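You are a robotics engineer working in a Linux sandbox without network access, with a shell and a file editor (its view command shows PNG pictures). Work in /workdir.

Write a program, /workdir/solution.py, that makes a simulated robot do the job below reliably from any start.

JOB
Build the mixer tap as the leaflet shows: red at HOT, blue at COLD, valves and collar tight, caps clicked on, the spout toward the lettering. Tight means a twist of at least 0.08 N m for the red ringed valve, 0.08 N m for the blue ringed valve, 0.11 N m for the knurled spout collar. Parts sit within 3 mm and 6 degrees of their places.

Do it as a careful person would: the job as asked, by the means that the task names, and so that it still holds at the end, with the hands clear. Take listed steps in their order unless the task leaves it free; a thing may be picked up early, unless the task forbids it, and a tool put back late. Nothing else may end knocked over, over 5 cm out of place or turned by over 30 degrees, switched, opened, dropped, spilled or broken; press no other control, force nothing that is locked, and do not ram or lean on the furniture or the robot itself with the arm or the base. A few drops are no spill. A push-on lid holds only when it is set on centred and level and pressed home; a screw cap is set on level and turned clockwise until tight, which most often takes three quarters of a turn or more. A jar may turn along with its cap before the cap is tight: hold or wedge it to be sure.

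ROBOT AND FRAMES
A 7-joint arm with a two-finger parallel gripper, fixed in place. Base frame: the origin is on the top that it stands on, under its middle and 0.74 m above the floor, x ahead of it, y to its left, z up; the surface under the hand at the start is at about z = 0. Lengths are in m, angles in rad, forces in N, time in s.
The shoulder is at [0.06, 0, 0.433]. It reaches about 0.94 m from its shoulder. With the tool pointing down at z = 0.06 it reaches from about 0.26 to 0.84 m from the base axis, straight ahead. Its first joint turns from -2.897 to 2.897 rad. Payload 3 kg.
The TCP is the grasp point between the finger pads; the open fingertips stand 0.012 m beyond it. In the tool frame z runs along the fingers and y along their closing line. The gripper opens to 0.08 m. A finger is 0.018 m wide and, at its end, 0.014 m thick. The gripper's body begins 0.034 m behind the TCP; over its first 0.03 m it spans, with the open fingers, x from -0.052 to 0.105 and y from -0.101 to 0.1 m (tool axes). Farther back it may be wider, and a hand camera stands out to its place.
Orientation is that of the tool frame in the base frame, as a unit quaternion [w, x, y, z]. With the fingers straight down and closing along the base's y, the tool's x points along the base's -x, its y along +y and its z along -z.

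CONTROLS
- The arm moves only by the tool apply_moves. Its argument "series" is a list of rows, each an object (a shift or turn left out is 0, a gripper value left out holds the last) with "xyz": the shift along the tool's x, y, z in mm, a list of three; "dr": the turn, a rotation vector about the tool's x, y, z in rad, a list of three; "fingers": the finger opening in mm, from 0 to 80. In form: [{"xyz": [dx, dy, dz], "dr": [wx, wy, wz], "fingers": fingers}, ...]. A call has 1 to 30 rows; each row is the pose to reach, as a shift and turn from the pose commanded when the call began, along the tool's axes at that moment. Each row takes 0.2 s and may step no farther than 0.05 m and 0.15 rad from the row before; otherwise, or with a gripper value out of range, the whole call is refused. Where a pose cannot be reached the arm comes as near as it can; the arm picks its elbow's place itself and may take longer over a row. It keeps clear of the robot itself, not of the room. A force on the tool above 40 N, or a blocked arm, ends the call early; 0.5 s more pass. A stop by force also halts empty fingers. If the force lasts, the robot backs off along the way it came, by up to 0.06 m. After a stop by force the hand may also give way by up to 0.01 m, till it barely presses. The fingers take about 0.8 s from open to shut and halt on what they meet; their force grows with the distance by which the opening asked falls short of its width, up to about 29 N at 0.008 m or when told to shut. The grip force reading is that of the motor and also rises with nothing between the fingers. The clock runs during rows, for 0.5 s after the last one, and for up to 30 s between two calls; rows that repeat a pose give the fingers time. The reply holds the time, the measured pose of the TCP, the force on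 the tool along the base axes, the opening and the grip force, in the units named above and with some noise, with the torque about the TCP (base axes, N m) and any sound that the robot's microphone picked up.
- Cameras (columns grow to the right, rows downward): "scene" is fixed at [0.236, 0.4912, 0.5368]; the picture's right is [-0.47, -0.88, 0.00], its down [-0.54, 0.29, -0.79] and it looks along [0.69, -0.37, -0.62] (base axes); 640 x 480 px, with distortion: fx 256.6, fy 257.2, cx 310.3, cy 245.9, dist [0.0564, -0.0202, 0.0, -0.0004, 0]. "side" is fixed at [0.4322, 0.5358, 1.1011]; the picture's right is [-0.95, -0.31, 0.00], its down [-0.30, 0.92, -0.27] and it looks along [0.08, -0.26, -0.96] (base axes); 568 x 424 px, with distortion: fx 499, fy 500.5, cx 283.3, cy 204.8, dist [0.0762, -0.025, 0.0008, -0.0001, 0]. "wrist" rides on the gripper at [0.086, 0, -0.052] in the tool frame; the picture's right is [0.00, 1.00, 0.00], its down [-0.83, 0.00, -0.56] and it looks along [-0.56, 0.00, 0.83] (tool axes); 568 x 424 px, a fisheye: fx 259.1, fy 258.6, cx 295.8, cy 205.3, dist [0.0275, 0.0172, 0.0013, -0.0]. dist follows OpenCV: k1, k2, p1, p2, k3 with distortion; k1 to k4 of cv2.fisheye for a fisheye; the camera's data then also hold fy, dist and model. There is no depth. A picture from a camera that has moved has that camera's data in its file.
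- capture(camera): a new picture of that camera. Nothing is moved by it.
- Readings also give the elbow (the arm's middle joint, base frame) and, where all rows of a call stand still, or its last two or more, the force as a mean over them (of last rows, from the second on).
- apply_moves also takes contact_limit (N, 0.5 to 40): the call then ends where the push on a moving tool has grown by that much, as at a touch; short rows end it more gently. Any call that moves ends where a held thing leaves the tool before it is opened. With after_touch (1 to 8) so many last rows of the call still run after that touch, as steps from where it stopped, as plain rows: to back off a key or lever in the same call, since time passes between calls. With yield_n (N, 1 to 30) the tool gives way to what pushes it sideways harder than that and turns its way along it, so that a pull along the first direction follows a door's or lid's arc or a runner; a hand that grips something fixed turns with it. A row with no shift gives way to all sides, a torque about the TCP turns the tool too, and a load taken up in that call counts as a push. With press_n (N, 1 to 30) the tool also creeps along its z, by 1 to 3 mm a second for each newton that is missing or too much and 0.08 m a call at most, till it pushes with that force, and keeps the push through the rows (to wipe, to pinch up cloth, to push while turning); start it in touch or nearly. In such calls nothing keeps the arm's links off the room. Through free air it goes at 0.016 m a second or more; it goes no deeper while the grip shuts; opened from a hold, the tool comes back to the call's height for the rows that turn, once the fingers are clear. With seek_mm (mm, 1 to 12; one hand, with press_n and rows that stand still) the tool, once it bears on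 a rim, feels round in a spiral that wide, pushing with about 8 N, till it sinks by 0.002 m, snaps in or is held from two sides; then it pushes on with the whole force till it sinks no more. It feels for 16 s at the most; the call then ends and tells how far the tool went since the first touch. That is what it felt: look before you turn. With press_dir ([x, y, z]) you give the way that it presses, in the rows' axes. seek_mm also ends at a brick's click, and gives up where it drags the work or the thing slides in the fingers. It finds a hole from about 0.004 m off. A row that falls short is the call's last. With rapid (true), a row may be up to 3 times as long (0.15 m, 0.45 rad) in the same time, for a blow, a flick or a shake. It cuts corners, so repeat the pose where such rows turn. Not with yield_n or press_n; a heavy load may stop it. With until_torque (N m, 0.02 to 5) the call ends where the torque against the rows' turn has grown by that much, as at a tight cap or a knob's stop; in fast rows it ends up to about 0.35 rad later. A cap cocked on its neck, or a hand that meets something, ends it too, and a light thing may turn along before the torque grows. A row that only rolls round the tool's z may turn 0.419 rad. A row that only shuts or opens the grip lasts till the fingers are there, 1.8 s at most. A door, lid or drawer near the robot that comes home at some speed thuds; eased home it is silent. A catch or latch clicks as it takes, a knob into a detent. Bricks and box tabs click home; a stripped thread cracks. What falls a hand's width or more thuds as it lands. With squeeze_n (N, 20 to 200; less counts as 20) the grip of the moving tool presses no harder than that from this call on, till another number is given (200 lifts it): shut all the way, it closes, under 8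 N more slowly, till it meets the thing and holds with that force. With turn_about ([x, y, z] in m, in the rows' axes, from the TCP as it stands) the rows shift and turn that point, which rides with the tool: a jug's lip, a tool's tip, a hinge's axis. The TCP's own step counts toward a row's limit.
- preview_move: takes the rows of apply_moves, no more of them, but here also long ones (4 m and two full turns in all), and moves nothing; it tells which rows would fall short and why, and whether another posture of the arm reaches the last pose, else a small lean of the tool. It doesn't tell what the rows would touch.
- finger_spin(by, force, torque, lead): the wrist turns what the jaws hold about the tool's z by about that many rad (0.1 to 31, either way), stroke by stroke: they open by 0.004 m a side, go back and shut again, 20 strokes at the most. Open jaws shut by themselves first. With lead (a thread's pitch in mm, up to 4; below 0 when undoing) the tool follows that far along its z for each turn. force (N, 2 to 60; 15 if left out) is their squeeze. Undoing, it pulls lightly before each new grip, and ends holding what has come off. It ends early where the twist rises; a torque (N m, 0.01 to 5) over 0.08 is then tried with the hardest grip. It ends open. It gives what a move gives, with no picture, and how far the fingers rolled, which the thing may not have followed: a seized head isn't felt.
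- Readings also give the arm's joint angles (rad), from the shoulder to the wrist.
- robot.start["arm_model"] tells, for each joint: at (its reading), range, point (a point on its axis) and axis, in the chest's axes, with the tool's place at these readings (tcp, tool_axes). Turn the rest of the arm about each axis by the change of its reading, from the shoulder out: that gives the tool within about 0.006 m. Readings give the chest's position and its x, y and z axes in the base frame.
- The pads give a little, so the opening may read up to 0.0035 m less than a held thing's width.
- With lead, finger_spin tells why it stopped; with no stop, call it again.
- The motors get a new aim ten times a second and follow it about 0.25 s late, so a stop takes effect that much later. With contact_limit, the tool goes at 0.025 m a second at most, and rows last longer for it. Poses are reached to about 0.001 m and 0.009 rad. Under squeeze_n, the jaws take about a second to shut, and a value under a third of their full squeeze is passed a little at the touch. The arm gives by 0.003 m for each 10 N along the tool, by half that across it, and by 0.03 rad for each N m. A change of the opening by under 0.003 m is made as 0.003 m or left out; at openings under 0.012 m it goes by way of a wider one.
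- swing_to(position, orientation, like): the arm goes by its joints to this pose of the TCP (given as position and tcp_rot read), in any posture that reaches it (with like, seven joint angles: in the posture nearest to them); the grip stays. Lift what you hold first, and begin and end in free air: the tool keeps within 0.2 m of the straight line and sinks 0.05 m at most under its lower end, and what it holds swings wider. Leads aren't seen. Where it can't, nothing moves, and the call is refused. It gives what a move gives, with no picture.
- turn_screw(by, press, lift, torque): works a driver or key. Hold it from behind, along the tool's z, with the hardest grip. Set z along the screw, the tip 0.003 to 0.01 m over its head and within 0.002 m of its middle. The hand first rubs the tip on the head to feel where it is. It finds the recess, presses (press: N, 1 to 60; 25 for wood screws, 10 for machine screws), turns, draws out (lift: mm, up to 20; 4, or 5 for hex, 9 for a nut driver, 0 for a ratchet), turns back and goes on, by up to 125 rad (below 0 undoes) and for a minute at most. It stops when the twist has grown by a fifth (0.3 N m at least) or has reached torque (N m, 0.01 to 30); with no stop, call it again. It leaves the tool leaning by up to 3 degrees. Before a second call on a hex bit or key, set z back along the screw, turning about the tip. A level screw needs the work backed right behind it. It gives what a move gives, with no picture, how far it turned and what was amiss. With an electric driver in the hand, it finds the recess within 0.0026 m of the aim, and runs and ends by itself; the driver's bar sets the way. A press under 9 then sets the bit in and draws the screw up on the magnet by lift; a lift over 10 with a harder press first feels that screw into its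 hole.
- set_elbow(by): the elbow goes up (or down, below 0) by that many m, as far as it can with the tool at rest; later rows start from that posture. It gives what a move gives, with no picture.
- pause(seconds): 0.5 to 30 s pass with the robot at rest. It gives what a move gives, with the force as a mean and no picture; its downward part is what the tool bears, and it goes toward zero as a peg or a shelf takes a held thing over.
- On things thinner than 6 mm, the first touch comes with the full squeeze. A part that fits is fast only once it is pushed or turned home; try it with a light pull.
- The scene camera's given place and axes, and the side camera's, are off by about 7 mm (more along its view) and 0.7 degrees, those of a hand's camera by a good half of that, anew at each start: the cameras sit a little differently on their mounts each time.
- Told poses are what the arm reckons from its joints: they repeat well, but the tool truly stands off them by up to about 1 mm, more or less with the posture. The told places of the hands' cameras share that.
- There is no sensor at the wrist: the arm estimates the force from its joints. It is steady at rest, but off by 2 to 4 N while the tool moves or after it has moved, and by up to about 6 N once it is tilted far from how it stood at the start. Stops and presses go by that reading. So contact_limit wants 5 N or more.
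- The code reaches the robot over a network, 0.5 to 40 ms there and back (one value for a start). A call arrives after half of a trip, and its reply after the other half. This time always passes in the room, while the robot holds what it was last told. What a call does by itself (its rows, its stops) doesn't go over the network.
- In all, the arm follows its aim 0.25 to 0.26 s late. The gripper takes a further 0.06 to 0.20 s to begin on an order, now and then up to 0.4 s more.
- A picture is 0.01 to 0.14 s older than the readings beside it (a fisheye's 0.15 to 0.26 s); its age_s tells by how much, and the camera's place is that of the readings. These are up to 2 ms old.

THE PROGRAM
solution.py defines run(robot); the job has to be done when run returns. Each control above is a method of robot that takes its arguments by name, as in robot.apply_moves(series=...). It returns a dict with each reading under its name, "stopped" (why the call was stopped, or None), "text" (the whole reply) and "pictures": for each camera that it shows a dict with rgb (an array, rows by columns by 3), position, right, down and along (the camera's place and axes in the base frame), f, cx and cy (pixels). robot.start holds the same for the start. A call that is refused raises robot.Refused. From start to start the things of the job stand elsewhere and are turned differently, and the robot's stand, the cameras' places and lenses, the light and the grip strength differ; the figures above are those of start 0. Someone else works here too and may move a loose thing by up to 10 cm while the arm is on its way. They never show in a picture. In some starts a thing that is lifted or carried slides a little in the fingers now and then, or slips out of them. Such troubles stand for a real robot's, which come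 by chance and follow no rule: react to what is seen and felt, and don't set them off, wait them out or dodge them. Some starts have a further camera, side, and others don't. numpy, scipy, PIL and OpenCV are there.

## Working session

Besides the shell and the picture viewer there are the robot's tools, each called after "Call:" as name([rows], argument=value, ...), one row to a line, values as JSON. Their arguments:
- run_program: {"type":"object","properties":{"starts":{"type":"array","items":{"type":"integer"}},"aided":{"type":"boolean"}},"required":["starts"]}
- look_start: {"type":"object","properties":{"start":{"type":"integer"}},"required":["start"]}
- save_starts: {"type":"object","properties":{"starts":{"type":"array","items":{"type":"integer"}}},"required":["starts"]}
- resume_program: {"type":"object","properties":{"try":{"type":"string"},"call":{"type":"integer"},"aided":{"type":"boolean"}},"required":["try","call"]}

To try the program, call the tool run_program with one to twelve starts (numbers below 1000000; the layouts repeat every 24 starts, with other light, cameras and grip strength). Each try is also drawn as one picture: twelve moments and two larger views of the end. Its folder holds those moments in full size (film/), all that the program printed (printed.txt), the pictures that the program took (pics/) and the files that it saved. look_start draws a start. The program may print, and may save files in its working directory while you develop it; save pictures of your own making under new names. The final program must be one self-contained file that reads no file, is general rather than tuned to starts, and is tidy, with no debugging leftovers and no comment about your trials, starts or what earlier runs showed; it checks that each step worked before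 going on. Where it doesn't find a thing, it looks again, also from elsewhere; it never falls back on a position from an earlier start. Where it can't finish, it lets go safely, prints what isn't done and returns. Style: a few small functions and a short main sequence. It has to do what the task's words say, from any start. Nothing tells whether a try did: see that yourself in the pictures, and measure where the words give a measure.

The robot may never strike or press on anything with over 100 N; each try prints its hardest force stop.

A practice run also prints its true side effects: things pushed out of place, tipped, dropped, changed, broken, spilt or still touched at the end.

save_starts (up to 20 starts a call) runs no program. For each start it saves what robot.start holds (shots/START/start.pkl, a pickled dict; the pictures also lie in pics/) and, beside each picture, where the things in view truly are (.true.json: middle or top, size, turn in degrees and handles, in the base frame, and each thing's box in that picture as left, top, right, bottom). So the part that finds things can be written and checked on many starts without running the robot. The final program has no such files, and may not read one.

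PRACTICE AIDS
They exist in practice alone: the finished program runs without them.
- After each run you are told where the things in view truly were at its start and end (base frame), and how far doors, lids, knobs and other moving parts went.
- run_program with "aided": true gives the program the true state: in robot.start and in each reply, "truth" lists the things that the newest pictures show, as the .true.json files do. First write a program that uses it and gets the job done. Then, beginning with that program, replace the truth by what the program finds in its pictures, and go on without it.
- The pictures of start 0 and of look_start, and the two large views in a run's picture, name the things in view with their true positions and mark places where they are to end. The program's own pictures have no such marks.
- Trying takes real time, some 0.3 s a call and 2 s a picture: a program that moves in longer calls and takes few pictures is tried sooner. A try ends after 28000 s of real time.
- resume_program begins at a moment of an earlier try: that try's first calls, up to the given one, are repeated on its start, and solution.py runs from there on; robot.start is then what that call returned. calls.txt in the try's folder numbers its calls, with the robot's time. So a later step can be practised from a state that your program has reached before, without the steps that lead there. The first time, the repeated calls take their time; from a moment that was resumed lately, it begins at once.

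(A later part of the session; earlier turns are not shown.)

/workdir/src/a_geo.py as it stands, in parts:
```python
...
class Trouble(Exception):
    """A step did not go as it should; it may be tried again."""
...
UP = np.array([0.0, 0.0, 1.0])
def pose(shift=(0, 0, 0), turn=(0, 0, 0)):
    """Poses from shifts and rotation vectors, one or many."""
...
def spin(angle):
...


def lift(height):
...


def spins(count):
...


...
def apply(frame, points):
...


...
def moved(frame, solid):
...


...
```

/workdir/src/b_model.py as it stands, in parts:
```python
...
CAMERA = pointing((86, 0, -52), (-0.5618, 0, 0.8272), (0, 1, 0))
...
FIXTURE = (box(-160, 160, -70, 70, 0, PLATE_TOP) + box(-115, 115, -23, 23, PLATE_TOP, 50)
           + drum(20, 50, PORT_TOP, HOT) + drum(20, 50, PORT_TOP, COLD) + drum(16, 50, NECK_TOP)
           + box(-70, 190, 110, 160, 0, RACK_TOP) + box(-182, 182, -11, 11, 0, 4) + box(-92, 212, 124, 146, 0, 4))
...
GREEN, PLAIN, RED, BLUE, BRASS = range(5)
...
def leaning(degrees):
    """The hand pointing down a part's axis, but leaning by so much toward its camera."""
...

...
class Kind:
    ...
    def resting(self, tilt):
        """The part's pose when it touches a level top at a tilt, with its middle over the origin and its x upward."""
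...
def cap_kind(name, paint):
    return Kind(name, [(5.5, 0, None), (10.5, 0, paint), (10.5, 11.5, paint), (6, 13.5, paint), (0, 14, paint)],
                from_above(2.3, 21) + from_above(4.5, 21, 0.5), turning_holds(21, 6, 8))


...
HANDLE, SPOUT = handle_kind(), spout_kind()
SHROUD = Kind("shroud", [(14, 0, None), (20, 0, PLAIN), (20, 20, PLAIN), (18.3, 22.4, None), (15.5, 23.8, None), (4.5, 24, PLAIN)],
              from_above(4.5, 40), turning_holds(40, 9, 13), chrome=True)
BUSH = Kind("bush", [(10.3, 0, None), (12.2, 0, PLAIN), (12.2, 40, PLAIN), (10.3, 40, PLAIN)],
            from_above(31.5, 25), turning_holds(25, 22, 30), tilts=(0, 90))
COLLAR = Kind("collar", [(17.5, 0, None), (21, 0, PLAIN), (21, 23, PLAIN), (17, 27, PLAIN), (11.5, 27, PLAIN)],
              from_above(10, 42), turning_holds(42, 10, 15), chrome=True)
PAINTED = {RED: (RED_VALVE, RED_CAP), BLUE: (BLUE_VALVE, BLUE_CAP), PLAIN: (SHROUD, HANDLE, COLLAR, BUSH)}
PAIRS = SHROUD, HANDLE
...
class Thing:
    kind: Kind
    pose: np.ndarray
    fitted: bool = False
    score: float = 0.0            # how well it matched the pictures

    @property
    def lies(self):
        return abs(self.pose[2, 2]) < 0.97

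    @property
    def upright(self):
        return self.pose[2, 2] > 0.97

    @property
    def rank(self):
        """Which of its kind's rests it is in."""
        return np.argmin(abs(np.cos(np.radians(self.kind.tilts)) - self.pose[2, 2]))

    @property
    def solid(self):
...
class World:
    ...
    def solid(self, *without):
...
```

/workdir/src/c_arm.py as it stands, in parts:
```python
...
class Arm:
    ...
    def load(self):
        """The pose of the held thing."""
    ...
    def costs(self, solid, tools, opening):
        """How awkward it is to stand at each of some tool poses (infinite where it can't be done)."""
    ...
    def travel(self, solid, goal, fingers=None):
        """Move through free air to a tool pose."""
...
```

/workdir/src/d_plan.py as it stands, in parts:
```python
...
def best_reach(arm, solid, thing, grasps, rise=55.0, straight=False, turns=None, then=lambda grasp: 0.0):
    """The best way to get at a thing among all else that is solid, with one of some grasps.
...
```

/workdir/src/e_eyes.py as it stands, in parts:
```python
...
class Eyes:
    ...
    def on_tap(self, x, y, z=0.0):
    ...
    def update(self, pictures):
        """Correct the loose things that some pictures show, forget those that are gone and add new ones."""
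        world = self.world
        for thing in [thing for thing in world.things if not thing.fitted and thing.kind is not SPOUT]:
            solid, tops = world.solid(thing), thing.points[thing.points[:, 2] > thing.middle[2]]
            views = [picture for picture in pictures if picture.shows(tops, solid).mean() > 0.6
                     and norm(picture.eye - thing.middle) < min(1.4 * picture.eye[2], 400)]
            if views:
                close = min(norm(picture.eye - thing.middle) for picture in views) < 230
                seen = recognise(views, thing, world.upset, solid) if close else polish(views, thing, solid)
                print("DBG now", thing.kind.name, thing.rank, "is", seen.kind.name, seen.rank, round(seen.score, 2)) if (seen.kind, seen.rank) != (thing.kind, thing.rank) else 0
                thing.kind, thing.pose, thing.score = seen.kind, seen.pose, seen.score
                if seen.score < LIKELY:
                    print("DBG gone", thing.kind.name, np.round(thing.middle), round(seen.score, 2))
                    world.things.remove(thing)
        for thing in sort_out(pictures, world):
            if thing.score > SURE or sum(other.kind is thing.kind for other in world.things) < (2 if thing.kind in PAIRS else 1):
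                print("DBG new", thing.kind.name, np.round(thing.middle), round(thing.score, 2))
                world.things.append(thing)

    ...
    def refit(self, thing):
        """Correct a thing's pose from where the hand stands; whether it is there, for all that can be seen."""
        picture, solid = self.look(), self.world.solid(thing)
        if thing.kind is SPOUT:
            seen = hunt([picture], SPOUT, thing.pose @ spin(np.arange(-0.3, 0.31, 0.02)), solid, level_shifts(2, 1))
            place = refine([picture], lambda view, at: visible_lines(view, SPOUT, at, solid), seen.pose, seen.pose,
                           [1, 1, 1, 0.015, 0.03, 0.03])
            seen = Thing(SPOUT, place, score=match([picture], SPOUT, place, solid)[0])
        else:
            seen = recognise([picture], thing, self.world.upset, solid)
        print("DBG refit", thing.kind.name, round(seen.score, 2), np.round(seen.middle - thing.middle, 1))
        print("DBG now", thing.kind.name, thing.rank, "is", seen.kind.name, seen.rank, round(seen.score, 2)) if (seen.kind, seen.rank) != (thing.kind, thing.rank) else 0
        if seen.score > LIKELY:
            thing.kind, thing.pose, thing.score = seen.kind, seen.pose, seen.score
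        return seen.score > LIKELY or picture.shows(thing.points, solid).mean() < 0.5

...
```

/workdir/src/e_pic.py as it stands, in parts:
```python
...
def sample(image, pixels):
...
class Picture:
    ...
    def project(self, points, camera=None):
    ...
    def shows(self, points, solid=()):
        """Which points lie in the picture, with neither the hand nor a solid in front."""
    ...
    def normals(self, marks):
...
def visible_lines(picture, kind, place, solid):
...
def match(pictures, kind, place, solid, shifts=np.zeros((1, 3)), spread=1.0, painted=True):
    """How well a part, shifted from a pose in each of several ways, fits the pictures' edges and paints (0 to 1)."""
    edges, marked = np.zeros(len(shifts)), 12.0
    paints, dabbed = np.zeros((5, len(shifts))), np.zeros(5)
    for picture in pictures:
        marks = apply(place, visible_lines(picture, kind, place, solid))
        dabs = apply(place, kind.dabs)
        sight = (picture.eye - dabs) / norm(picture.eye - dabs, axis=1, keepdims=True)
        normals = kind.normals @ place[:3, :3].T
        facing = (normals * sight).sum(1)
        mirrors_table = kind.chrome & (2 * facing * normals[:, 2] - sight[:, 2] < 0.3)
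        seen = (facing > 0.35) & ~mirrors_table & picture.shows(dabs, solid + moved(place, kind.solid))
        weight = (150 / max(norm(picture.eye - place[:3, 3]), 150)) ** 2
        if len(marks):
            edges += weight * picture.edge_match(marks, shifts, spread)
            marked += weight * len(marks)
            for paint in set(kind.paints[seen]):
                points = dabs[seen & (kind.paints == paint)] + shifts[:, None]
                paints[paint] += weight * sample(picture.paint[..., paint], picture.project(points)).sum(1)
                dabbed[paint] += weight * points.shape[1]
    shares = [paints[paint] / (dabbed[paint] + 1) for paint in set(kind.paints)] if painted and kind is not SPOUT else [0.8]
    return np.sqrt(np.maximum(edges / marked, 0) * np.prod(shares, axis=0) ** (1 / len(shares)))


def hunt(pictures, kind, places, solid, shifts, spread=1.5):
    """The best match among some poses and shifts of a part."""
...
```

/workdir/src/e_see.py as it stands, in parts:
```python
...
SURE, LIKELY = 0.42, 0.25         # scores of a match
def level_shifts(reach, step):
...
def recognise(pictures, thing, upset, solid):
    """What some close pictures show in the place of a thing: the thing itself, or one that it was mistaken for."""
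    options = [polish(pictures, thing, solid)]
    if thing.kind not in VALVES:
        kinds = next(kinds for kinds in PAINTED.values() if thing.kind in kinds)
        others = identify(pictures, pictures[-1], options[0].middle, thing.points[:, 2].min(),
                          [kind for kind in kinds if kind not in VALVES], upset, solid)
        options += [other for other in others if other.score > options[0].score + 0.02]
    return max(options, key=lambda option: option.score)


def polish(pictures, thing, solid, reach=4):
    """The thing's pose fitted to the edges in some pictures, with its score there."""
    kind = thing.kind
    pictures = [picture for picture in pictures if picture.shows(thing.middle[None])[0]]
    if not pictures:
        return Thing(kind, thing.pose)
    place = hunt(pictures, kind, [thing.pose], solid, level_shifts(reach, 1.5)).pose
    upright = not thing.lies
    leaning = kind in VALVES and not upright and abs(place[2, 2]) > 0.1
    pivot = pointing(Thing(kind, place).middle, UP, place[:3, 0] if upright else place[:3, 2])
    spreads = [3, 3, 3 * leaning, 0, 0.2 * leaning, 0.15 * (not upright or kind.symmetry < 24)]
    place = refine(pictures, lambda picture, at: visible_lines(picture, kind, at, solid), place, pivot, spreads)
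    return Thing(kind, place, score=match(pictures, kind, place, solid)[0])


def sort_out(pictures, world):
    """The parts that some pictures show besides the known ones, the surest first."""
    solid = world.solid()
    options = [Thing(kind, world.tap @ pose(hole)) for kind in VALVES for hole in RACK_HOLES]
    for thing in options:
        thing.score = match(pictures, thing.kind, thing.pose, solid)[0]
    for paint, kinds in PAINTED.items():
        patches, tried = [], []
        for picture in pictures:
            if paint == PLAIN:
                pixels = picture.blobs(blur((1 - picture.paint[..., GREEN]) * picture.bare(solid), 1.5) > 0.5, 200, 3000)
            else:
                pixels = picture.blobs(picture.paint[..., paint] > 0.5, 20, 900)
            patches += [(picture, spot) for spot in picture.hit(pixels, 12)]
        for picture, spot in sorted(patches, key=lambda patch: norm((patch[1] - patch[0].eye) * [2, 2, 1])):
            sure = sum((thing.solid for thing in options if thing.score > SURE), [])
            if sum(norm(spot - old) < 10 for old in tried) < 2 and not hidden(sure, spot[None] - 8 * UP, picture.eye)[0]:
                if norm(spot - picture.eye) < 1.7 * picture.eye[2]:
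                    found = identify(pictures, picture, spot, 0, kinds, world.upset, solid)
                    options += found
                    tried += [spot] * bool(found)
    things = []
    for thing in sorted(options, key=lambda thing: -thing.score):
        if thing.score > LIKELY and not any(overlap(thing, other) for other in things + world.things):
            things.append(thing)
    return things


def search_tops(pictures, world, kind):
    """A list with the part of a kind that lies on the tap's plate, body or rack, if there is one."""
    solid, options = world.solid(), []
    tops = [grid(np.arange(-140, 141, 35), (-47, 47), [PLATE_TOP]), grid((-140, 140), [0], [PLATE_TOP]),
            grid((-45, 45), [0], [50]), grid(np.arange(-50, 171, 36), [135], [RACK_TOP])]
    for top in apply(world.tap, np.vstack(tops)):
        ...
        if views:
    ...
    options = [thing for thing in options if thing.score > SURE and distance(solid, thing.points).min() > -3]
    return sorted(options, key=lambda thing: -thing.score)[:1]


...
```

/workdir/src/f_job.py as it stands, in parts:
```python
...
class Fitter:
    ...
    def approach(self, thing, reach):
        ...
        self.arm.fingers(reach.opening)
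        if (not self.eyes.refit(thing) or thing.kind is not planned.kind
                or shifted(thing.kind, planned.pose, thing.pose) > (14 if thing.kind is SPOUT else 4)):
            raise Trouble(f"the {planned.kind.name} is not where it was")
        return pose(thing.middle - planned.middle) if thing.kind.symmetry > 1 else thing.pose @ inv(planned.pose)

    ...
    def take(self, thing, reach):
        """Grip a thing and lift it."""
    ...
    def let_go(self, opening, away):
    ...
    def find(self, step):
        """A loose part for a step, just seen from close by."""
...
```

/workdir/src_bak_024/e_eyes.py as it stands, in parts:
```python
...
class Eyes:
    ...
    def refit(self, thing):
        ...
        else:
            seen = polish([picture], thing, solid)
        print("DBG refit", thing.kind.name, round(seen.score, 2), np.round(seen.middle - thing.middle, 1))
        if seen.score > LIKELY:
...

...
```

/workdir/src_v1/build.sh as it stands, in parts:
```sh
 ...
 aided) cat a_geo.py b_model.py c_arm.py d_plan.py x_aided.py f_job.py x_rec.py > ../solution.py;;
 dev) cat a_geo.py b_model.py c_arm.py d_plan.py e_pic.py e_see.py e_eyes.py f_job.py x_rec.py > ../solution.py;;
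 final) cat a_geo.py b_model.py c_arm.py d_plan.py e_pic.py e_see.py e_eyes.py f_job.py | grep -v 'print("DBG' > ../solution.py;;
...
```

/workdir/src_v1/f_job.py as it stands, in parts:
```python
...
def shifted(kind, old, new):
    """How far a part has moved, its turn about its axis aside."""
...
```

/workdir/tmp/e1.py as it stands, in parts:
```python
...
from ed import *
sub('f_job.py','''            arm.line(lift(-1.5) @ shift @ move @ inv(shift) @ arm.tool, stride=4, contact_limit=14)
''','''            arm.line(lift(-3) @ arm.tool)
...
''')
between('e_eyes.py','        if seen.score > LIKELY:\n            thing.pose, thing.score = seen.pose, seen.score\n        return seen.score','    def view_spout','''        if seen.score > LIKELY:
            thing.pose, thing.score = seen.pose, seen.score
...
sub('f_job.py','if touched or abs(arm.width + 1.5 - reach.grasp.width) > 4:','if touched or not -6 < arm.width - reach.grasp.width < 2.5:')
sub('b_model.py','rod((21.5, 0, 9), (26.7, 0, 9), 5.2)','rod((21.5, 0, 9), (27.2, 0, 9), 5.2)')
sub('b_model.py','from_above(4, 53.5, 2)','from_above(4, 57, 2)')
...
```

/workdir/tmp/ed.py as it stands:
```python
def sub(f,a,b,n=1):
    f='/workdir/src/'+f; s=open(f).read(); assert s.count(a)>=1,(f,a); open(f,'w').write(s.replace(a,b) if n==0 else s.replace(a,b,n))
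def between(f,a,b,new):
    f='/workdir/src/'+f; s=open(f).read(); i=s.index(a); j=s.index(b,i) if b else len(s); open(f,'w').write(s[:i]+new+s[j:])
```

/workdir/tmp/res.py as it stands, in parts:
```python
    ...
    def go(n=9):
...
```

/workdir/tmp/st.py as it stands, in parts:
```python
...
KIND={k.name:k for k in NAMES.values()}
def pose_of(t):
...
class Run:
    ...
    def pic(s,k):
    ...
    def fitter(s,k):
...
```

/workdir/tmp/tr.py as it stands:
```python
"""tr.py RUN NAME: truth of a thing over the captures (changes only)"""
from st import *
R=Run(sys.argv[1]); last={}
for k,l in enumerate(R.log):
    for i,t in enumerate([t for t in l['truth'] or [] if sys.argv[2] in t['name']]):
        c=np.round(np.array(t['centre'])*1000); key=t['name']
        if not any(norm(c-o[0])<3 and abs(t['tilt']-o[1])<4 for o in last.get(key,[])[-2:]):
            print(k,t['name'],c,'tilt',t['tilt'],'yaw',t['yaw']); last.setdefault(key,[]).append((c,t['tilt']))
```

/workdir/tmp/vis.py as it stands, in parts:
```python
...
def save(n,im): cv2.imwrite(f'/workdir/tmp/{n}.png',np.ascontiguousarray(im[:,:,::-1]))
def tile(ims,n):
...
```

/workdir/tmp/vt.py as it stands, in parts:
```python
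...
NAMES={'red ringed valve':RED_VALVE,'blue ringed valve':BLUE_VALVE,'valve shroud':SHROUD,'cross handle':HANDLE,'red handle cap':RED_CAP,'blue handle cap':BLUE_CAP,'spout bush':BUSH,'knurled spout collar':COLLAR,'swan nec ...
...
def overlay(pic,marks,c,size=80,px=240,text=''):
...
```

View /workdir/tmp/a.png

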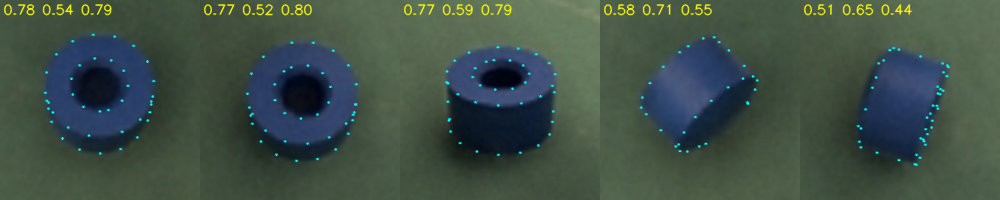

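```bash
cd /workdir/tmp; cat > e.py <<'E'
from ed import *
sub('b_model.py','[(5.5, 0, None), (10.5, 0, paint)','[(4.3, 0, None), (10.5, 0, paint)')
E
python3 e.py; cat > t14.py <<'E'
from st import *
import collections
def hyp(p,c,kinds,solid):
    out={}
    for kind in kinds:
        for tilt in kind.tilts:
            rs=[(t@kind.resting(tilt)) for t in spins(24)[:24 if tilt==90 else 6 if kind is HANDLE else 1]]
            o=sorted([hunt([p],kind,[pose(c*[1,1,0])@r],solid,level_shifts(6,2)) for r in rs],key=lambda t:-t.score)[:4]
            o=[polish([p],t,solid) for t in o]
            for t in o:
                out.setdefault((kind.name[-6:],tilt),[]).append((t.score,len(visible_lines(p,kind,t.pose,solid)),t.pose))
    return out
D=[]
for run in sys.argv[2:]:
    R=Run(run); n=collections.Counter()
    for k,l in enumerate(R.log):
        if not l['state'] or l['state']['held'] or l['tag'][1] not in('look_at','refit'): continue
        p=None
        for t in l['truth']:
            kind=NAMES.get(t['name']); c=np.array(t['centre'])*1000; e=(l['state']['tool']@CAMERA)[:3,3]
            if kind in (SHROUD,COLLAR,BUSH,HANDLE,*CAPS) and c[2]<25 and norm(c-e)<185 and abs((t['tilt']+45)%90-45)<10:
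                key=(kind.name[-6:],0 if kind is HANDLE else int(round(t['tilt']/90)*90))
                if key==('bush',180): key=('bush',0)
                if n[key]>=(3 if not key[1] else 9): continue
                p=p or R.pic(k)
                if p.shows(c+level_shifts(22,11),moved(l['state']['tap'],FIXTURE)).mean()<1: continue
                n[key]+=1; h=hyp(p,c,[kind] if kind in CAPS else PAINTED[PLAIN],[])
                D.append((key,h,np.degrees(np.arctan2(norm((e-c)[:2]),(e-c)[2])),run,k,t))
pickle.dump(D,open(sys.argv[1],'wb'))
E
cat > t15.py <<'E'
import pickle,sys,collections,numpy as np,glob
D=sum((pickle.load(open(f,'rb')) for f in glob.glob('hyp*.pkl')),[])
for p in (0,0.1,0.2,0.3,0.4):
    S=collections.defaultdict(list)
    for key,h,ang,run,k,t in D:
        v={a:max(s*n**p for s,n,_ in b) for a,b in h.items()}; own=v.pop(key); b=max(v,key=v.get)
        S[key].append((np.log(own/v[b]),b,run[-2:],k))
    print('p',p)
    for key,v in sorted(S.items()):
        m=np.array([x[0] for x in v]); w=min(v); print('  ',key,len(v),'mean %.2f min %.2f'%(m.mean(),m.min()),w[1:])
E
(python3 t14.py hyp1.pkl 027_start72 027_start75 027_start76 027_start78 027_start81 &  python3 t14.py hyp2.pkl 027_start83 032_start74 033_start74 034_start74 035_start76 036_start75 038_start75; wait); python3 t15.py
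```

```text
p 0
   ('bush', 0) 20 mean 0.38 min 0.20 (('shroud', 90), '75', 32)
   ('bush', 90) 5 mean 0.34 min 0.17 (('shroud', 90), '74', 10)
   ('collar', 0) 22 mean 0.14 min -0.05 (('bush', 0), '78', 84)
   ('collar', 90) 3 mean -0.00 min -0.10 (('bush', 90), '76', 8)
   ('collar', 180) 14 mean 0.18 min -0.00 (('shroud', 180), '74', 8)
   ('ed cap', 0) 19 mean 0.11 min 0.05 (('ed cap', 180), '72', 30)
   ('handle', 0) 20 mean 0.48 min 0.32 (('bush', 0), '78', 60)
   ('shroud', 0) 21 mean 0.24 min 0.15 (('shroud', 180), '72', 44)
   ('shroud', 90) 7 mean 0.15 min -0.11 (('bush', 90), '74', 26)
   ('shroud', 180) 7 mean 0.22 min 0.16 (('collar', 0), '74', 5)
   ('ue cap', 0) 22 mean 0.13 min 0.10 (('ue cap', 180), '75', 64)
   ('ue cap', 90) 10 mean 0.21 min 0.09 (('ue cap', 0), '75', 9)
   ('ue cap', 180) 6 mean 0.03 min 0.02 (('ue cap', 0), '75', 9)
p 0.1
   ('bush', 0) 20 mean 0.36 min 0.18 (('shroud', 90), '75', 32)
   ('bush', 90) 5 mean 0.33 min 0.13 (('shroud', 90), '74', 17)
   ('collar', 0) 22 mean 0.16 min -0.03 (('bush', 0), '78', 84)
   ('collar', 90) 3 mean 0.02 min -0.07 (('bush', 90), '76', 8)
   ('collar', 180) 14 mean 0.17 min 0.01 (('shroud', 180), '74', 8)
   ('ed cap', 0) 19 mean 0.09 min 0.03 (('ed cap', 180), '72', 30)
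   ('handle', 0) 20 mean 0.50 min 0.34 (('bush', 0), '78', 60)
   ('shroud', 0) 21 mean 0.23 min 0.13 (('shroud', 180), '72', 44)
   ('shroud', 90) 7 mean 0.13 min -0.12 (('bush', 90), '74', 26)
   ('shroud', 180) 7 mean 0.21 min 0.13 (('collar', 0), '74', 5)
   ('ue cap', 0) 22 mean 0.10 min 0.07 (('ue cap', 180), '83', 67)
   ('ue cap', 90) 10 mean 0.23 min 0.09 (('ue cap', 0), '75', 9)
   ('ue cap', 180) 6 mean 0.06 min 0.04 (('ue cap', 0), '75', 17)
p 0.2
   ('bush', 0) 20 mean 0.33 min 0.16 (('shroud', 90), '75', 32)
   ('bush', 90) 5 mean 0.31 min 0.08 (('shroud', 90), '74', 17)
   ('collar', 0) 22 mean 0.19 min -0.01 (('bush', 0), '78', 84)
   ('collar', 90) 3 mean 0.05 min -0.04 (('bush', 90), '76', 8)
   ('collar', 180) 14 mean 0.16 min 0.01 (('shroud', 180), '74', 8)
   ('ed cap', 0) 19 mean 0.06 min 0.00 (('ed cap', 180), '72', 30)
   ('handle', 0) 20 mean 0.52 min 0.37 (('bush', 0), '78', 60)
   ('shroud', 0) 21 mean 0.20 min 0.11 (('shroud', 180), '72', 44)
   ('shroud', 90) 7 mean 0.11 min -0.11 (('bush', 90), '74', 26)
   ('shroud', 180) 7 mean 0.18 min 0.10 (('collar', 0), '74', 5)
   ('ue cap', 0) 22 mean 0.08 min 0.05 (('ue cap', 180), '83', 67)
   ('ue cap', 90) 10 mean 0.24 min 0.09 (('ue cap', 0), '75', 9)
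   ('ue cap', 180) 6 mean 0.09 min 0.07 (('ue cap', 0), '75', 17)
p 0.3
   ('bush', 0) 20 mean 0.31 min 0.14 (('shroud', 90), '75', 32)
   ('bush', 90) 5 mean 0.30 min 0.03 (('shroud', 90), '74', 17)
   ('collar', 0) 22 mean 0.22 min 0.01 (('bush', 0), '78', 84)
   ('collar', 90) 3 mean 0.08 min -0.00 (('bush', 90), '76', 8)
   ('collar', 180) 14 mean 0.15 min 0.00 (('collar', 0), '74', 8)
   ('ed cap', 0) 19 mean 0.03 min -0.03 (('ed cap', 180), '72', 30)
   ('handle', 0) 20 mean 0.54 min 0.39 (('bush', 90), '83', 49)
   ('shroud', 0) 21 mean 0.16 min 0.10 (('shroud', 180), '72', 44)
   ('shroud', 90) 7 mean 0.09 min -0.07 (('bush', 90), '74', 27)
   ('shroud', 180) 7 mean 0.16 min 0.07 (('collar', 0), '74', 5)
   ('ue cap', 0) 22 mean 0.05 min 0.02 (('ue cap', 180), '83', 67)
   ('ue cap', 90) 10 mean 0.25 min 0.09 (('ue cap', 180), '75', 9)
   ('ue cap', 180) 6 mean 0.11 min 0.10 (('ue cap', 0), '75', 17)
p 0.4
   ('bush', 0) 20 mean 0.28 min 0.12 (('shroud', 90), '75', 32)
   ('bush', 90) 5 mean 0.29 min -0.02 (('shroud', 90), '74', 17)
   ('collar', 0) 22 mean 0.24 min 0.02 (('bush', 0), '78', 84)
   ('collar', 90) 3 mean 0.11 min 0.03 (('bush', 90), '76', 8)
   ('collar', 180) 14 mean 0.13 min -0.02 (('collar', 0), '76', 103)
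   ('ed cap', 0) 19 mean 0.00 min -0.05 (('ed cap', 180), '72', 30)
   ('handle', 0) 20 mean 0.55 min 0.39 (('collar', 90), '83', 54)
   ('shroud', 0) 21 mean 0.12 min 0.04 (('collar', 0), '75', 52)
   ('shroud', 90) 7 mean 0.07 min -0.10 (('bush', 90), '74', 27)
   ('shroud', 180) 7 mean 0.13 min 0.04 (('collar', 0), '74', 5)
   ('ue cap', 0) 22 mean 0.02 min -0.01 (('ue cap', 180), '83', 67)
   ('ue cap', 90) 10 mean 0.26 min 0.09 (('ue cap', 180), '75', 9)
   ('ue cap', 180) 6 mean 0.14 min 0.13 (('ue cap', 0), '75', 17)
```

```bash
cd /workdir/tmp; cat > t16.py <<'E'
from st import *
D=sum((pickle.load(open(f,'rb')) for f in glob.glob('hyp*.pkl')),[]); ims=[]; RS={}
for key,h,ang,run,k,t in D:
    if 'cap' in key[0] or key[0]=='handle': continue
    b=max(((s,pl) for a,v in h.items() if a[0]=='bush' for s,n,pl in v),key=lambda o:o[0])
    own=max(s for s,n,pl in h[key])
    if key[0]!='bush' and b[0]<own-0.1: continue
    R=RS.setdefault(run,Run(run)); p=R.pic(k); pl=b[1]
    dabs=apply(pl,BUSH.dabs); sight=(p.eye-dabs)/norm(p.eye-dabs,axis=1,keepdims=True); nn=BUSH.normals@pl[:3,:3].T
    seen=((nn*sight).sum(1)>.35)&p.shows(dabs,moved(pl,BUSH.solid))
    g=np.median(p.tone[...,1][p.paint[...,0]>.9]); v=sample(p.tone,p.project(dabs[seen][None]))[0]
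    print(key,run[-2:],k,'%.2f'%b[0],'table',round(g),'ratio',np.round(np.percentile(v[:,1]/g,[10,50,90]),2),'hue',np.round(np.median(np.log((v[:,[0,2]]+4)/(v[:,1:2]+4)),0)-R.log[k]['state']['green'],2))
    if key[0]=='bush' and len(ims)<20 and (key[1] or k%3==0): ims.append(overlay(p,[],np.array(t['centre'])*1000,70,130,f'{run[-2:]} {k}'))
vis.save('a',vis.tile(ims,7))
E
python3 t16.py
```

```text
('bush', 0) 83 72 0.84 table 97 ratio [1.7  1.79 1.9 ] hue [0.25 0.1 ]
('bush', 0) 83 73 0.80 table 97 ratio [1.22 1.3  1.55] hue [0.25 0.07]
('collar', 0) 83 78 0.64 table 110 ratio [0.09 0.78 0.89] hue [0.26 0.11]
('collar', 0) 74 4 0.61 table 94 ratio [0.08 0.66 0.91] hue [0.26 0.09]
('collar', 180) 74 8 0.65 table 102 ratio [0.16 0.27 0.46] hue [0.26 0.08]
('bush', 0) 74 13 0.81 table 108 ratio [1.14 1.24 1.32] hue [0.27 0.07]
('bush', 0) 74 14 0.78 table 93 ratio [0.9  1.24 1.51] hue [0.27 0.06]
('bush', 90) 74 17 0.74 table 104 ratio [0.9  1.41 1.68] hue [0.28 0.07]
('bush', 90) 74 18 0.69 table 93 ratio [0.81 1.3  1.88] hue [0.27 0.06]
('shroud', 90) 74 26 0.52 table 102 ratio [1.12 1.29 1.73] hue [0.24 0.15]
('shroud', 90) 74 27 0.51 table 92 ratio [0.58 1.09 2.26] hue [0.25 0.14]
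('shroud', 90) 74 7 0.45 table 101 ratio [2.16 2.44 2.53] hue [0.22 0.15]
('bush', 90) 74 10 0.76 table 93 ratio [1.47 2.   2.23] hue [0.26 0.1 ]
('bush', 90) 74 11 0.74 table 100 ratio [1.62 1.77 1.9 ] hue [0.26 0.09]
('bush', 90) 74 12 0.73 table 103 ratio [1.64 1.79 2.01] hue [0.26 0.09]
('collar', 90) 76 6 0.54 table 106 ratio [0.8  1.25 1.93] hue [0.23 0.15]
('collar', 90) 76 8 0.46 table 108 ratio [0.61 0.79 1.12] hue [0.22 0.12]
('bush', 0) 75 1 0.76 table 105 ratio [0.82 1.46 1.57] hue [0.23 0.13]
('bush', 0) 75 7 0.74 table 105 ratio [0.77 1.43 1.6 ] hue [0.24 0.12]
('bush', 0) 75 8 0.72 table 102 ratio [0.78 1.57 1.71] hue [0.23 0.12]
('bush', 0) 75 1 0.75 table 103 ratio [0.98 1.39 1.55] hue [0.24 0.11]
('bush', 0) 75 7 0.77 table 92 ratio [0.82 1.54 1.64] hue [0.24 0.12]
('bush', 0) 72 90 0.83 table 95 ratio [1.39 1.44 1.53] hue [0.26 0.09]
('bush', 0) 72 91 0.74 table 96 ratio [0.76 1.25 1.52] hue [0.25 0.09]
('bush', 0) 75 32 0.74 table 96 ratio [0.85 1.65 1.93] hue [0.24 0.12]
('bush', 0) 75 70 0.79 table 108 ratio [1.26 1.53 1.66] hue [0.24 0.12]
('bush', 0) 75 82 0.84 table 107 ratio [1.21 1.32 1.39] hue [0.25 0.11]
('collar', 0) 75 90 0.56 table 98 ratio [0.04 0.77 0.94] hue [0.21 0.1 ]
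('bush', 0) 76 87 0.83 table 96 ratio [1.73 1.84 1.95] hue [0.24 0.1 ]
('bush', 0) 76 88 0.76 table 100 ratio [1.02 1.47 1.59] hue [0.24 0.08]
('collar', 0) 76 93 0.59 table 135 ratio [0.1  0.85 0.93] hue [0.22 0.13]
('collar', 180) 76 145 0.71 table 116 ratio [0.42 0.63 0.86] hue [0.2  0.14]
('collar', 180) 76 173 0.73 table 129 ratio [0.4  0.54 0.93] hue [0.22 0.14]
('bush', 0) 78 72 0.79 table 99 ratio [1.01 1.44 1.55] hue [0.26 0.09]
('bush', 0) 78 73 0.77 table 97 ratio [0.89 1.38 1.5 ] hue [0.25 0.08]
('bush', 0) 78 78 0.83 table 105 ratio [1.09 1.19 1.28] hue [0.27 0.07]
('collar', 0) 78 84 0.64 table 123 ratio [0.05 0.81 0.86] hue [0.25 0.1 ]
('bush', 0) 81 27 0.78 table 91 ratio [0.91 1.68 1.8 ] hue [0.26 0.1 ]
```

View /workdir/tmp/a.png

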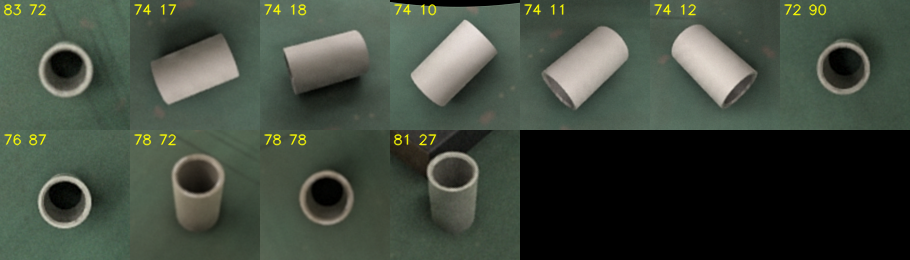

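```bash
cd /workdir/tmp; cat > e.py <<'E'
from ed import *
sub('b_model.py','''    score: float = 0.0            # how well it matched the pictures
''','''    score: float = 0.0            # how well it matched the pictures
    marks: int = 100              # how many of its edges' marks they showed

    @property
    def merit(self):
        """What counts among rival readings: one that explains more is better, and chrome never matches as well."""
        return self.score * (self.marks / 100) ** 0.1 * (1.1 if self.kind.chrome else 1)
''')
sub('e_see.py','''        options += [other for other in others if other.score > options[0].score + 0.02]
    return max(options, key=lambda option: option.score)''','''        options += [other for other in others if other.merit > options[0].merit + 0.015]
    return max(options, key=lambda option: option.merit)''')
sub('e_see.py','''    return Thing(kind, place, score=match(pictures, kind, place, solid)[0])''','''    return Thing(kind, place, score=match(pictures, kind, place, solid)[0],
                 marks=max(len(visible_lines(picture, kind, place, solid)) for picture in pictures))''')
sub('e_see.py','''    for thing in sorted(options, key=lambda thing: -thing.score):
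        if thing.score > LIKELY''','''    for thing in sorted(options, key=lambda thing: -thing.merit):
        if thing.score > LIKELY''')
sub('e_see.py','return sorted(options, key=lambda thing: -thing.score)[:1]','return sorted(options, key=lambda thing: -thing.merit)[:1]')
E
python3 e.py
cat > c3.py <<'E'
def drop(kind,x,wish):
    thing=F.find(STEP[[s for s in STEP if kind.name in s][x>0 and kind in PAIRS]])
    gs=[g for g in kind.grasps if g.tool[2,2]>-0.93]
    F.take(thing,best_reach(a,w.solid(thing),thing,gs))
    goals=np.concatenate([pose(E.on_tap(x,-160,z))@spins(16)@leaning(l)@spin(r) for l in(40,55,70,80,90) for r in (0,np.pi) for z in (60,85,105,130)])
    c=a.costs(w.solid(),goals,50)+30*abs((goals@inv(a.grasp))[:,2,2]-wish)+goals[:,2,3]/10; g=goals[np.argmin(c)]
    print('DBG tilt',np.degrees(np.arccos((g@inv(a.grasp))[2,2])),g[2,3],c.min())
    a.travel(w.solid(),g); t=F.let_go(70,lift(60)@g); t.pose=pose(g[:3,3]*[1,1,0]); w.upset.add(kind)
drop(SHROUD,-100,0); drop(SHROUD,100,-1)
go(1)
drop(BUSH,-60,0); drop(COLLAR,60,0)
go(5)
E
python3 res.py 027_start75 39 c3.py
```

```text
027_start75 call 189 ['look', 'height_of', 'fit', 'build', 'run']
```

Call:
resume_program(try="027_start75", call=189, aided=true)

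```text
start 75: the program ran to its end; ended at 771 s after 176 calls; force stops 2, the hardest at 40 N; side effects: none; picture: runs/039_start75/film.png
truly, at the start (base frame, m): valve shroud middle [0.758, -0.303, 0.012], turned 28.0 degrees; cross handle middle [0.796, -0.166, 0.009], turned -180.0 degrees; valve shroud middle [0.09, -0.317, 0.012], turned -116.0 degrees; cross handle middle [0.221, -0.255, 0.009], turned -111.0 degrees; spout bush middle [0.616, -0.102, 0.02], turned -88.0 degrees; swan neck spout middle [0.234, -0.405, 0.106], turned -90.0 degrees; red ringed valve middle [0.545, -0.377, 0.011], turned 37.0 degrees; red handle cap middle [0.577, -0.147, 0.007], turned 140.0 degrees; blue ringed valve middle [0.416, -0.446, 0.011], turned 87.0 degrees; blue handle cap middle [0.221, -0.324, 0.007], turned 103.0 degrees; knurled spout collar middle [0.124, -0.215, 0.014], turned -28.0 degrees
truly, at the end (base frame, m): valve shroud middle [0.45, -0.067, 0.02], turned 135.0 degrees; cross handle middle [0.796, -0.166, 0.009], turned -180.0 degrees; valve shroud middle [0.09, -0.317, 0.012], turned -116.0 degrees; cross handle middle [0.221, -0.255, 0.009], turned -111.0 degrees; spout bush middle [0.616, -0.102, 0.02], turned -88.0 degrees; swan neck spout middle [0.234, -0.405, 0.106], turned -90.0 degrees; red ringed valve middle [0.54, -0.27, 0.089], turned -119.0 degrees; red handle cap middle [0.577, -0.147, 0.007], turned 140.0 degrees; blue ringed valve middle [0.36, -0.27, 0.089], turned -135.0 degrees; blue handle cap middle [0.221, -0.324, 0.007], turned 103.0 degrees; knurled spout collar middle [0.124, -0.215, 0.014], turned -28.0 degrees
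    shift = self.approach(thing, reach)
  File "solution.py", line 1368, in approach
    raise Trouble(f"the {planned.kind.name} is not where it was")
<run_path>.Trouble: the shroud is not where it was | cpu 68
```

```bash
cd /workdir; cut -c1-130 runs/039_start75/log.txt | grep -v "DBG aim\|DBG hand\|DBG refit\|DBG elbow\|DBG foot\|DBG height"; cd tmp; python3 tr.py 039_start75 "" | grep -v "tilt [0-4] "
```

```text
[0][1]DBG found shroud 0.76 [ 759. -303.   16.] 0
DBG grip shroud 38.6 40 cost 1.1 tilt 25 [-0.2  1.3 -0.3  1.3  0.1  0.2  0.5]
DBG tilt 95.21755372062147 60.000000000000014 9.030538150413387
[4]DBG gone shroud [ 551. -111.   16.] 0.0
DBG new shroud [ 533. -153.   16.] 0.69
DBG found shroud 0.0 [ 551. -111.   16.] 0
[5][6]DBG found shroud 0.73 [ 533. -154.   16.] 0
DBG grip shroud 38.9 40 cost 1.3 tilt 25 [-0.2  0.8 -0.1  2.1 -0.8  0.5 -0.5]
DBG tilt 115.06175924137135 130.00000000000003 30.418902268506642
DBG event apply_moves call 42 516.1 thud  [ 350. -110.  130.]
DBG == shroud at HOT 518.5
[9]DBG gone shroud [ 351. -110.   16.] 0.0
DBG new shroud [ 381. -122.    7.] 0.55
DBG found shroud 0.0 [ 351. -110.   16.] 0
[10][11]DBG found shroud 0.75 [ 381. -122.    7.] 2
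DBG plan inf 1.4
DBG grip shroud 39.4 40 cost 1.4 tilt 28 [-0.8  0.8  0.4  2.4 -0.6  0.6 -2.8]
DBG laid shroud [448. -74.  20.] 94 0.5
[15][16]DBG found shroud 0.56 [447. -71.  20.] 1
DBG plan inf 2.0
Trying again: the shroud is not where it was
DBG == shroud at COLD 602.8
[18][19]DBG found shroud 0.46 [447. -71.  20.] 1
DBG plan inf 1.8
DBG now shroud 1 is shroud 0 0.45
Trying again: the shroud is not where it was
DBG == shroud at HOT 626.1
[21]DBG now shroud 0 is shroud 1 0.51
[22]DBG found shroud 0.56 [447. -71.  20.] 1
DBG plan inf 1.8
DBG now shroud 1 is shroud 0 0.46
Trying again: the shroud is not where it was
DBG == shroud at COLD 649.1
[24]DBG now shroud 0 is shroud 1 0.44
[25]DBG found shroud 0.53 [447. -70.  20.] 1
DBG plan inf 1.8
Trying again: the shroud is not where it was
DBG == shroud at HOT 671.7
[27][28]DBG found shroud 0.56 [447. -71.  20.] 1
DBG plan inf 1.8
DBG now shroud 1 is shroud 0 0.46
Trying again: the shroud is not where it was
DBG == shroud at COLD 695.4
[30]DBG now shroud 0 is shroud 1 0.45
[31]DBG found shroud 0.53 [447. -71.  20.] 1
DBG plan inf 1.8
DBG now shroud 1 is shroud 0 0.43
Trying again: the shroud is not where it was
DBG == shroud at HOT 717.8
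[33]DBG now shroud 0 is shroud 1 0.45
[34]DBG found shroud 0.56 [447. -71.  20.] 1
DBG plan inf 2.0
Trying again: the shroud is not where it was
DBG == shroud at COLD 743.2
[37]DBG found shroud 0.52 [447. -71.  20.] 1
DBG plan inf 2.0
Traceback (most recent call last):
  File "solution.py", line 1717, in run
    try: _run(Rec())
         ~~~~^^^^^^^
  File "solution.py", line 1688, in run
    go(1)
    ~~^^^
  File "solution.py", line 1678, in go
    for g in [g for g in stages if g][:n]: F.build(g)
                                           ~~~~~~~^^^
  File "solution.py", line 1642, in build
    self.fit(todo[0], patience=12 if failures < 2 else 40)
    ~~~~~~~~^^^^^^^^^^^^^^^^^^^^^^^^^^^^^^^^^^^^^^^^^^^^^^
  File "solution.py", line 1613, in fit
    self.fetch(step, patience)
    ~~~~~~~~~~^^^^^^^^^^^^^^^^
  File "solution.py", line 1489, in fetch
    self.take(thing, hold)
    ~~~~~~~~~^^^^^^^^^^^^^
  File "solution.py", line 1396, in take
    hover = self.grip(thing, reach)
  File "solution.py", line 1374, in grip
    shift = self.approach(thing, reach)
  File "solution.py", line 1368, in approach
    raise Trouble(f"the {planned.kind.name} is not where it was")
<run_path>.Trouble: the shroud is not where it was
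DBG end [('shroud', 90, 135.0, -1), ('handle', 0, -180.0, 0), ('shroud', 0, -116.0, 0), ('handle', 0, -111.0, 0), ('bush', 0, -88.
9 valve shroud [ 380. -121.   12.] tilt 180 yaw -101.0
13 valve shroud [ 380. -121.   72.] tilt 180 yaw -101.0
14 valve shroud [450. -71.  65.] tilt 94 yaw 135.0
15 valve shroud [450. -67.  20.] tilt 90 yaw 135.0
```

```bash
cd /workdir/tmp; cat > v3.py <<'E'
"""v3.py RUN NAME K..: crops with the believed pose (state at next capture)"""
from st import *
R=Run(sys.argv[1]); ims=[]
for k in map(int,sys.argv[3:]):
    p=R.pic(k); T=[t for t in R.log[k]['truth'] if sys.argv[2] in t['name']]; t=min(T,key=lambda t:norm(np.array(t['centre'])*1000-p.eye)); c=np.array(t['centre'])*1000
    st=R.log[min(k+1,len(R.log)-1)]['state']; th=min((Thing(KIND[n],pl) for n,pl,f,s in st['things']),key=lambda t:norm(t.middle-c))
    tp=Thing(NAMES[t['name']],pose_of(t))
    ims.append(overlay(p,apply(th.pose,visible_lines(p,th.kind,th.pose,[]))[::2],c,70,200,f"{k} {th.kind.name} {th.rank}"))
    print(k,'axis',np.round(th.pose[:3,2],2),'mid',np.round(apply(th.pose,UP[None]*th.kind.height/2)[0]),'true',np.round(tp.pose[:3,2],2),np.round(c))
vis.save('a',vis.tile(ims,5))
E
python3 v3.py 039_start75 shroud 15 16 17 18 19 20 21 22 23 26
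```

```text
15 axis [-0.71 -0.71  0.  ] mid [450. -67.  20.] true [0.71 0.71 0.  ] [450. -67.  20.]
16 axis [-0.71 -0.7   0.  ] mid [450. -68.  20.] true [0.71 0.71 0.  ] [450. -67.  20.]
17 axis [0.72 0.69 0.  ] mid [444. -74.  20.] true [0.71 0.71 0.  ] [450. -67.  20.]
18 axis [-0.69 -0.72  0.  ] mid [450. -66.  20.] true [0.71 0.71 0.  ] [450. -67.  20.]
19 axis [-0.71 -0.71  0.  ] mid [451. -67.  20.] true [0.71 0.71 0.  ] [450. -67.  20.]
20 axis [0. 0. 1.] mid [454. -65.  12.] true [0.71 0.71 0.  ] [450. -67.  20.]
21 axis [0.7  0.72 0.  ] mid [452. -63.  20.] true [0.71 0.71 0.  ] [450. -67.  20.]
22 axis [-0.71 -0.71  0.  ] mid [450. -67.  20.] true [0.71 0.71 0.  ] [450. -67.  20.]
23 axis [0. 0. 1.] mid [454. -65.  12.] true [0.71 0.71 0.  ] [450. -67.  20.]
26 axis [0.71 0.71 0.  ] mid [444. -74.  20.] true [0.71 0.71 0.  ] [450. -67.  20.]
```

View /workdir/tmp/a.png

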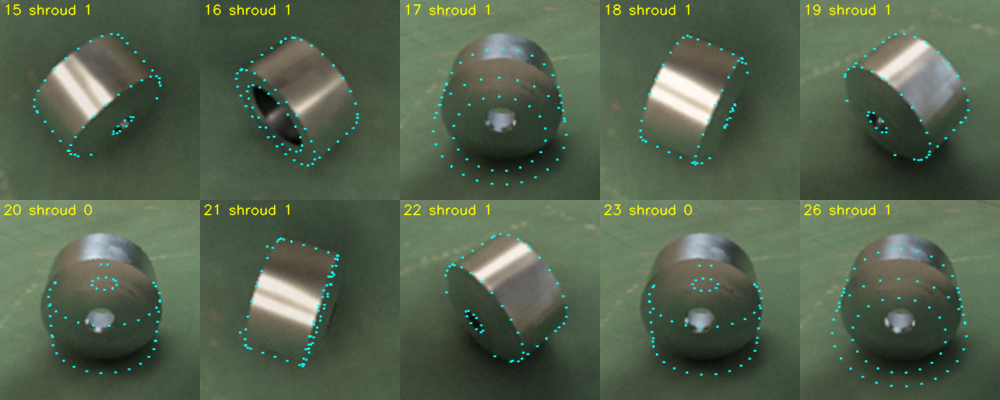

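```bash
cd /workdir/tmp; cat > t17.py <<'E'
from st import *
R=Run('039_start75'); ims=[]
F=R.fitter(17); th=[t for t in F.world.things if t.kind is SHROUD and t.rank][0]
for k in (15,16,17,20,22):
    p=R.pic(k); s=polish([p],th,[]); print(k,match([p],SHROUD,th.pose,[]),match([p],SHROUD,th.pose,[],painted=False),s.score,np.round(s.middle-th.middle,1))
    ims.append(overlay(p,apply(th.pose,visible_lines(p,th.kind,th.pose,[])),th.middle,56,250,f"{k}"))
vis.save('a',vis.tile(ims,5))
E
python3 t17.py
```

```text
15 [0.49724872] [0.49117837] 0.4552366716913637 [-0.7  0.8  0. ]
16 [0.52762607] [0.52762607] 0.5343544117721104 [-1.1  0.9  0. ]
17 [0.] [0.64826953] 0.049309350342982824 [-2.   2.2  0. ]
20 [0.] [0.6582255] 0.011723077144368703 [-2.4  1.7  0. ]
22 [0.52540345] [0.60477018] 0.5269263707938993 [ 0.1 -0.   0. ]
```

View /workdir/tmp/a.png

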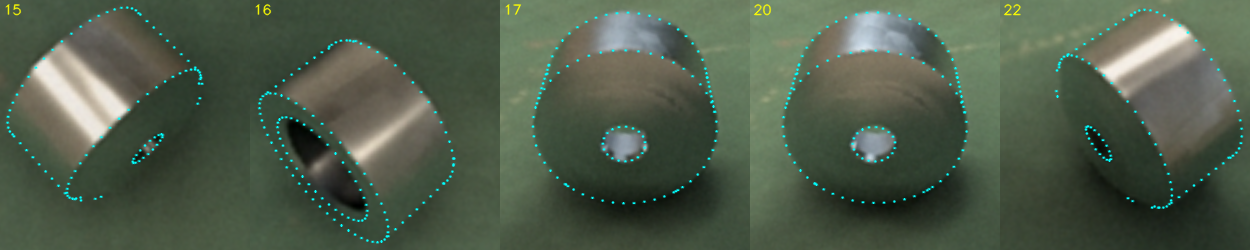

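```bash
cd /workdir/tmp; cat > e.py <<'E'
from ed import *
sub('e_pic.py','''    shares = [paints[paint] / (dabbed[paint] + 1) for paint in set(kind.paints)] if painted and kind is not SPOUT else [0.8]
''','''    shares = [(paints[paint] + 0.5 * kind.chrome) / (dabbed[paint] + 1) for paint in set(kind.paints)]
    if not painted or kind is SPOUT:
        shares = [0.8]
''')
sub('e_eyes.py','seen = recognise([picture], thing, self.world.upset, solid)\n        print("DBG refit"','seen = polish([picture], thing, solid)\n        print("DBG refit"')
sub('e_eyes.py','''        print("DBG now", thing.kind.name, thing.rank, "is", seen.kind.name, seen.rank, round(seen.score, 2)) if (seen.kind, seen.rank) != (thing.kind, thing.rank) else 0
        if seen.score > LIKELY:
            thing.kind, thing.pose, thing.score = seen.kind, seen.pose, seen.score''','''        if seen.score > LIKELY:
            thing.pose, thing.score = seen.pose, seen.score''')
sub('f_job.py','''        if (not self.eyes.refit(thing) or thing.kind is not planned.kind
                or shifted(thing.kind, planned.pose, thing.pose) > (14 if thing.kind is SPOUT else 4)):
            raise Trouble(f"the {planned.kind.name} is not where it was")''','''        if not self.eyes.refit(thing) or shifted(thing.kind, planned.pose, thing.pose) > (14 if thing.kind is SPOUT else 4):
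            raise Trouble(f"the {thing.kind.name} is not where it was")''')
E
python3 e.py; python3 t17.py; (python3 t14.py hyp1.pkl 027_start72 027_start75 027_start76 027_start78 027_start81 039_start75 &  python3 t14.py hyp2.pkl 027_start83 032_start74 033_start74 034_start74 035_start76 036_start75 038_start75; wait); sed -i 's/for p in (0,0.1,0.2,0.3,0.4)/for p in (0.1,)/; s/max(s\*n\*\*p for/max(s*n**p*(1 if a[0]=="bush" else 1.1) for/' t15.py; python3 t15.py; python3 res.py 027_start75 39 c3.py
```

```text
15 [0.52358721] [0.49117837] 0.4811655249841329 [-0.7  0.8  0. ]
16 [0.55963196] [0.52762607] 0.5667684421815119 [-1.1  0.9  0. ]
17 [0.2958932] [0.64826953] 0.2985023972028111 [0.4 0.1 0. ]
20 [0.30043746] [0.6582255] 0.3012291146075924 [0.1 0.1 0. ]
22 [0.56837486] [0.60477018] 0.5700538029244808 [ 0.1 -0.   0. ]
p 0.1
   ('bush', 0) 22 mean 0.21 min 0.02 (('shroud', 90), '75', 32)
   ('bush', 90) 5 mean 0.19 min -0.02 (('shroud', 90), '74', 17)
   ('collar', 0) 22 mean 0.19 min 0.08 (('bush', 0), '78', 84)
   ('collar', 90) 3 mean 0.13 min 0.08 (('bush', 90), '76', 8)
   ('collar', 180) 14 mean 0.17 min 0.01 (('shroud', 180), '74', 8)
   ('ed cap', 0) 22 mean 0.09 min 0.03 (('ed cap', 180), '72', 30)
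   ('handle', 0) 20 mean 0.55 min 0.37 (('collar', 90), '83', 54)
   ('shroud', 0) 24 mean 0.24 min 0.14 (('shroud', 180), '72', 44)
   ('shroud', 90) 16 mean 0.15 min -0.06 (('shroud', 0), '75', 23)
   ('shroud', 180) 11 mean 0.21 min 0.11 (('collar', 0), '75', 9)
   ('ue cap', 0) 22 mean 0.10 min 0.07 (('ue cap', 180), '83', 67)
   ('ue cap', 90) 10 mean 0.23 min 0.09 (('ue cap', 0), '75', 9)
   ('ue cap', 180) 6 mean 0.06 min 0.04 (('ue cap', 0), '75', 17)
027_start75 call 189 ['look', 'height_of', 'fit', 'build', 'run']
```

Call:
resume_program(try="027_start75", call=189, aided=true)

```text
start 75: the program ran to its end; ended at 917 s after 282 calls; force stops 0; side effects: none; picture: runs/040_start75/film.png
truly, at the start (base frame, m): valve shroud middle [0.758, -0.303, 0.012], turned 28.0 degrees; cross handle middle [0.796, -0.166, 0.009], turned -180.0 degrees; valve shroud middle [0.09, -0.317, 0.012], turned -116.0 degrees; cross handle middle [0.221, -0.255, 0.009], turned -111.0 degrees; spout bush middle [0.616, -0.102, 0.02], turned -88.0 degrees; swan neck spout middle [0.234, -0.405, 0.106], turned -90.0 degrees; red ringed valve middle [0.545, -0.377, 0.011], turned 37.0 degrees; red handle cap middle [0.577, -0.147, 0.007], turned 140.0 degrees; blue ringed valve middle [0.416, -0.446, 0.011], turned 87.0 degrees; blue handle cap middle [0.221, -0.324, 0.007], turned 103.0 degrees; knurled spout collar middle [0.124, -0.215, 0.014], turned -28.0 degrees
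truly, at the end (base frame, m): valve shroud middle [0.54, -0.27, 0.086], turned 107.0 degrees; cross handle middle [0.54, -0.27, 0.107], turned 179.0 degrees; valve shroud middle [0.361, -0.27, 0.086], turned -42.0 degrees; cross handle middle [0.221, -0.255, 0.009], turned -111.0 degrees; spout bush middle [0.445, -0.11, 0.012], turned 89.0 degrees; swan neck spout middle [0.234, -0.405, 0.106], turned -90.0 degrees; red ringed valve middle [0.54, -0.27, 0.089], turned -119.0 degrees; red handle cap middle [0.577, -0.147, 0.007], turned 140.0 degrees; blue ringed valve middle [0.36, -0.27, 0.089], turned -135.0 degrees; blue handle cap middle [0.221, -0.324, 0.007], turned 103.0 degrees; knurled spout collar middle [0.339, -0.087, 0.014], turned -157.0 degrees; leaflet middle [0.637, -0.605, 0.133], turned -178.0 degrees
    ~~~~~~~~~~^^^^^^^^^^^^^^^^
  File "solution.py", line 1491, in fetch
    raise Trouble(f"there is no room to grip the {step.kind.name}")
<run_path>.Trouble: there is no room to grip the handle | cpu 93
```

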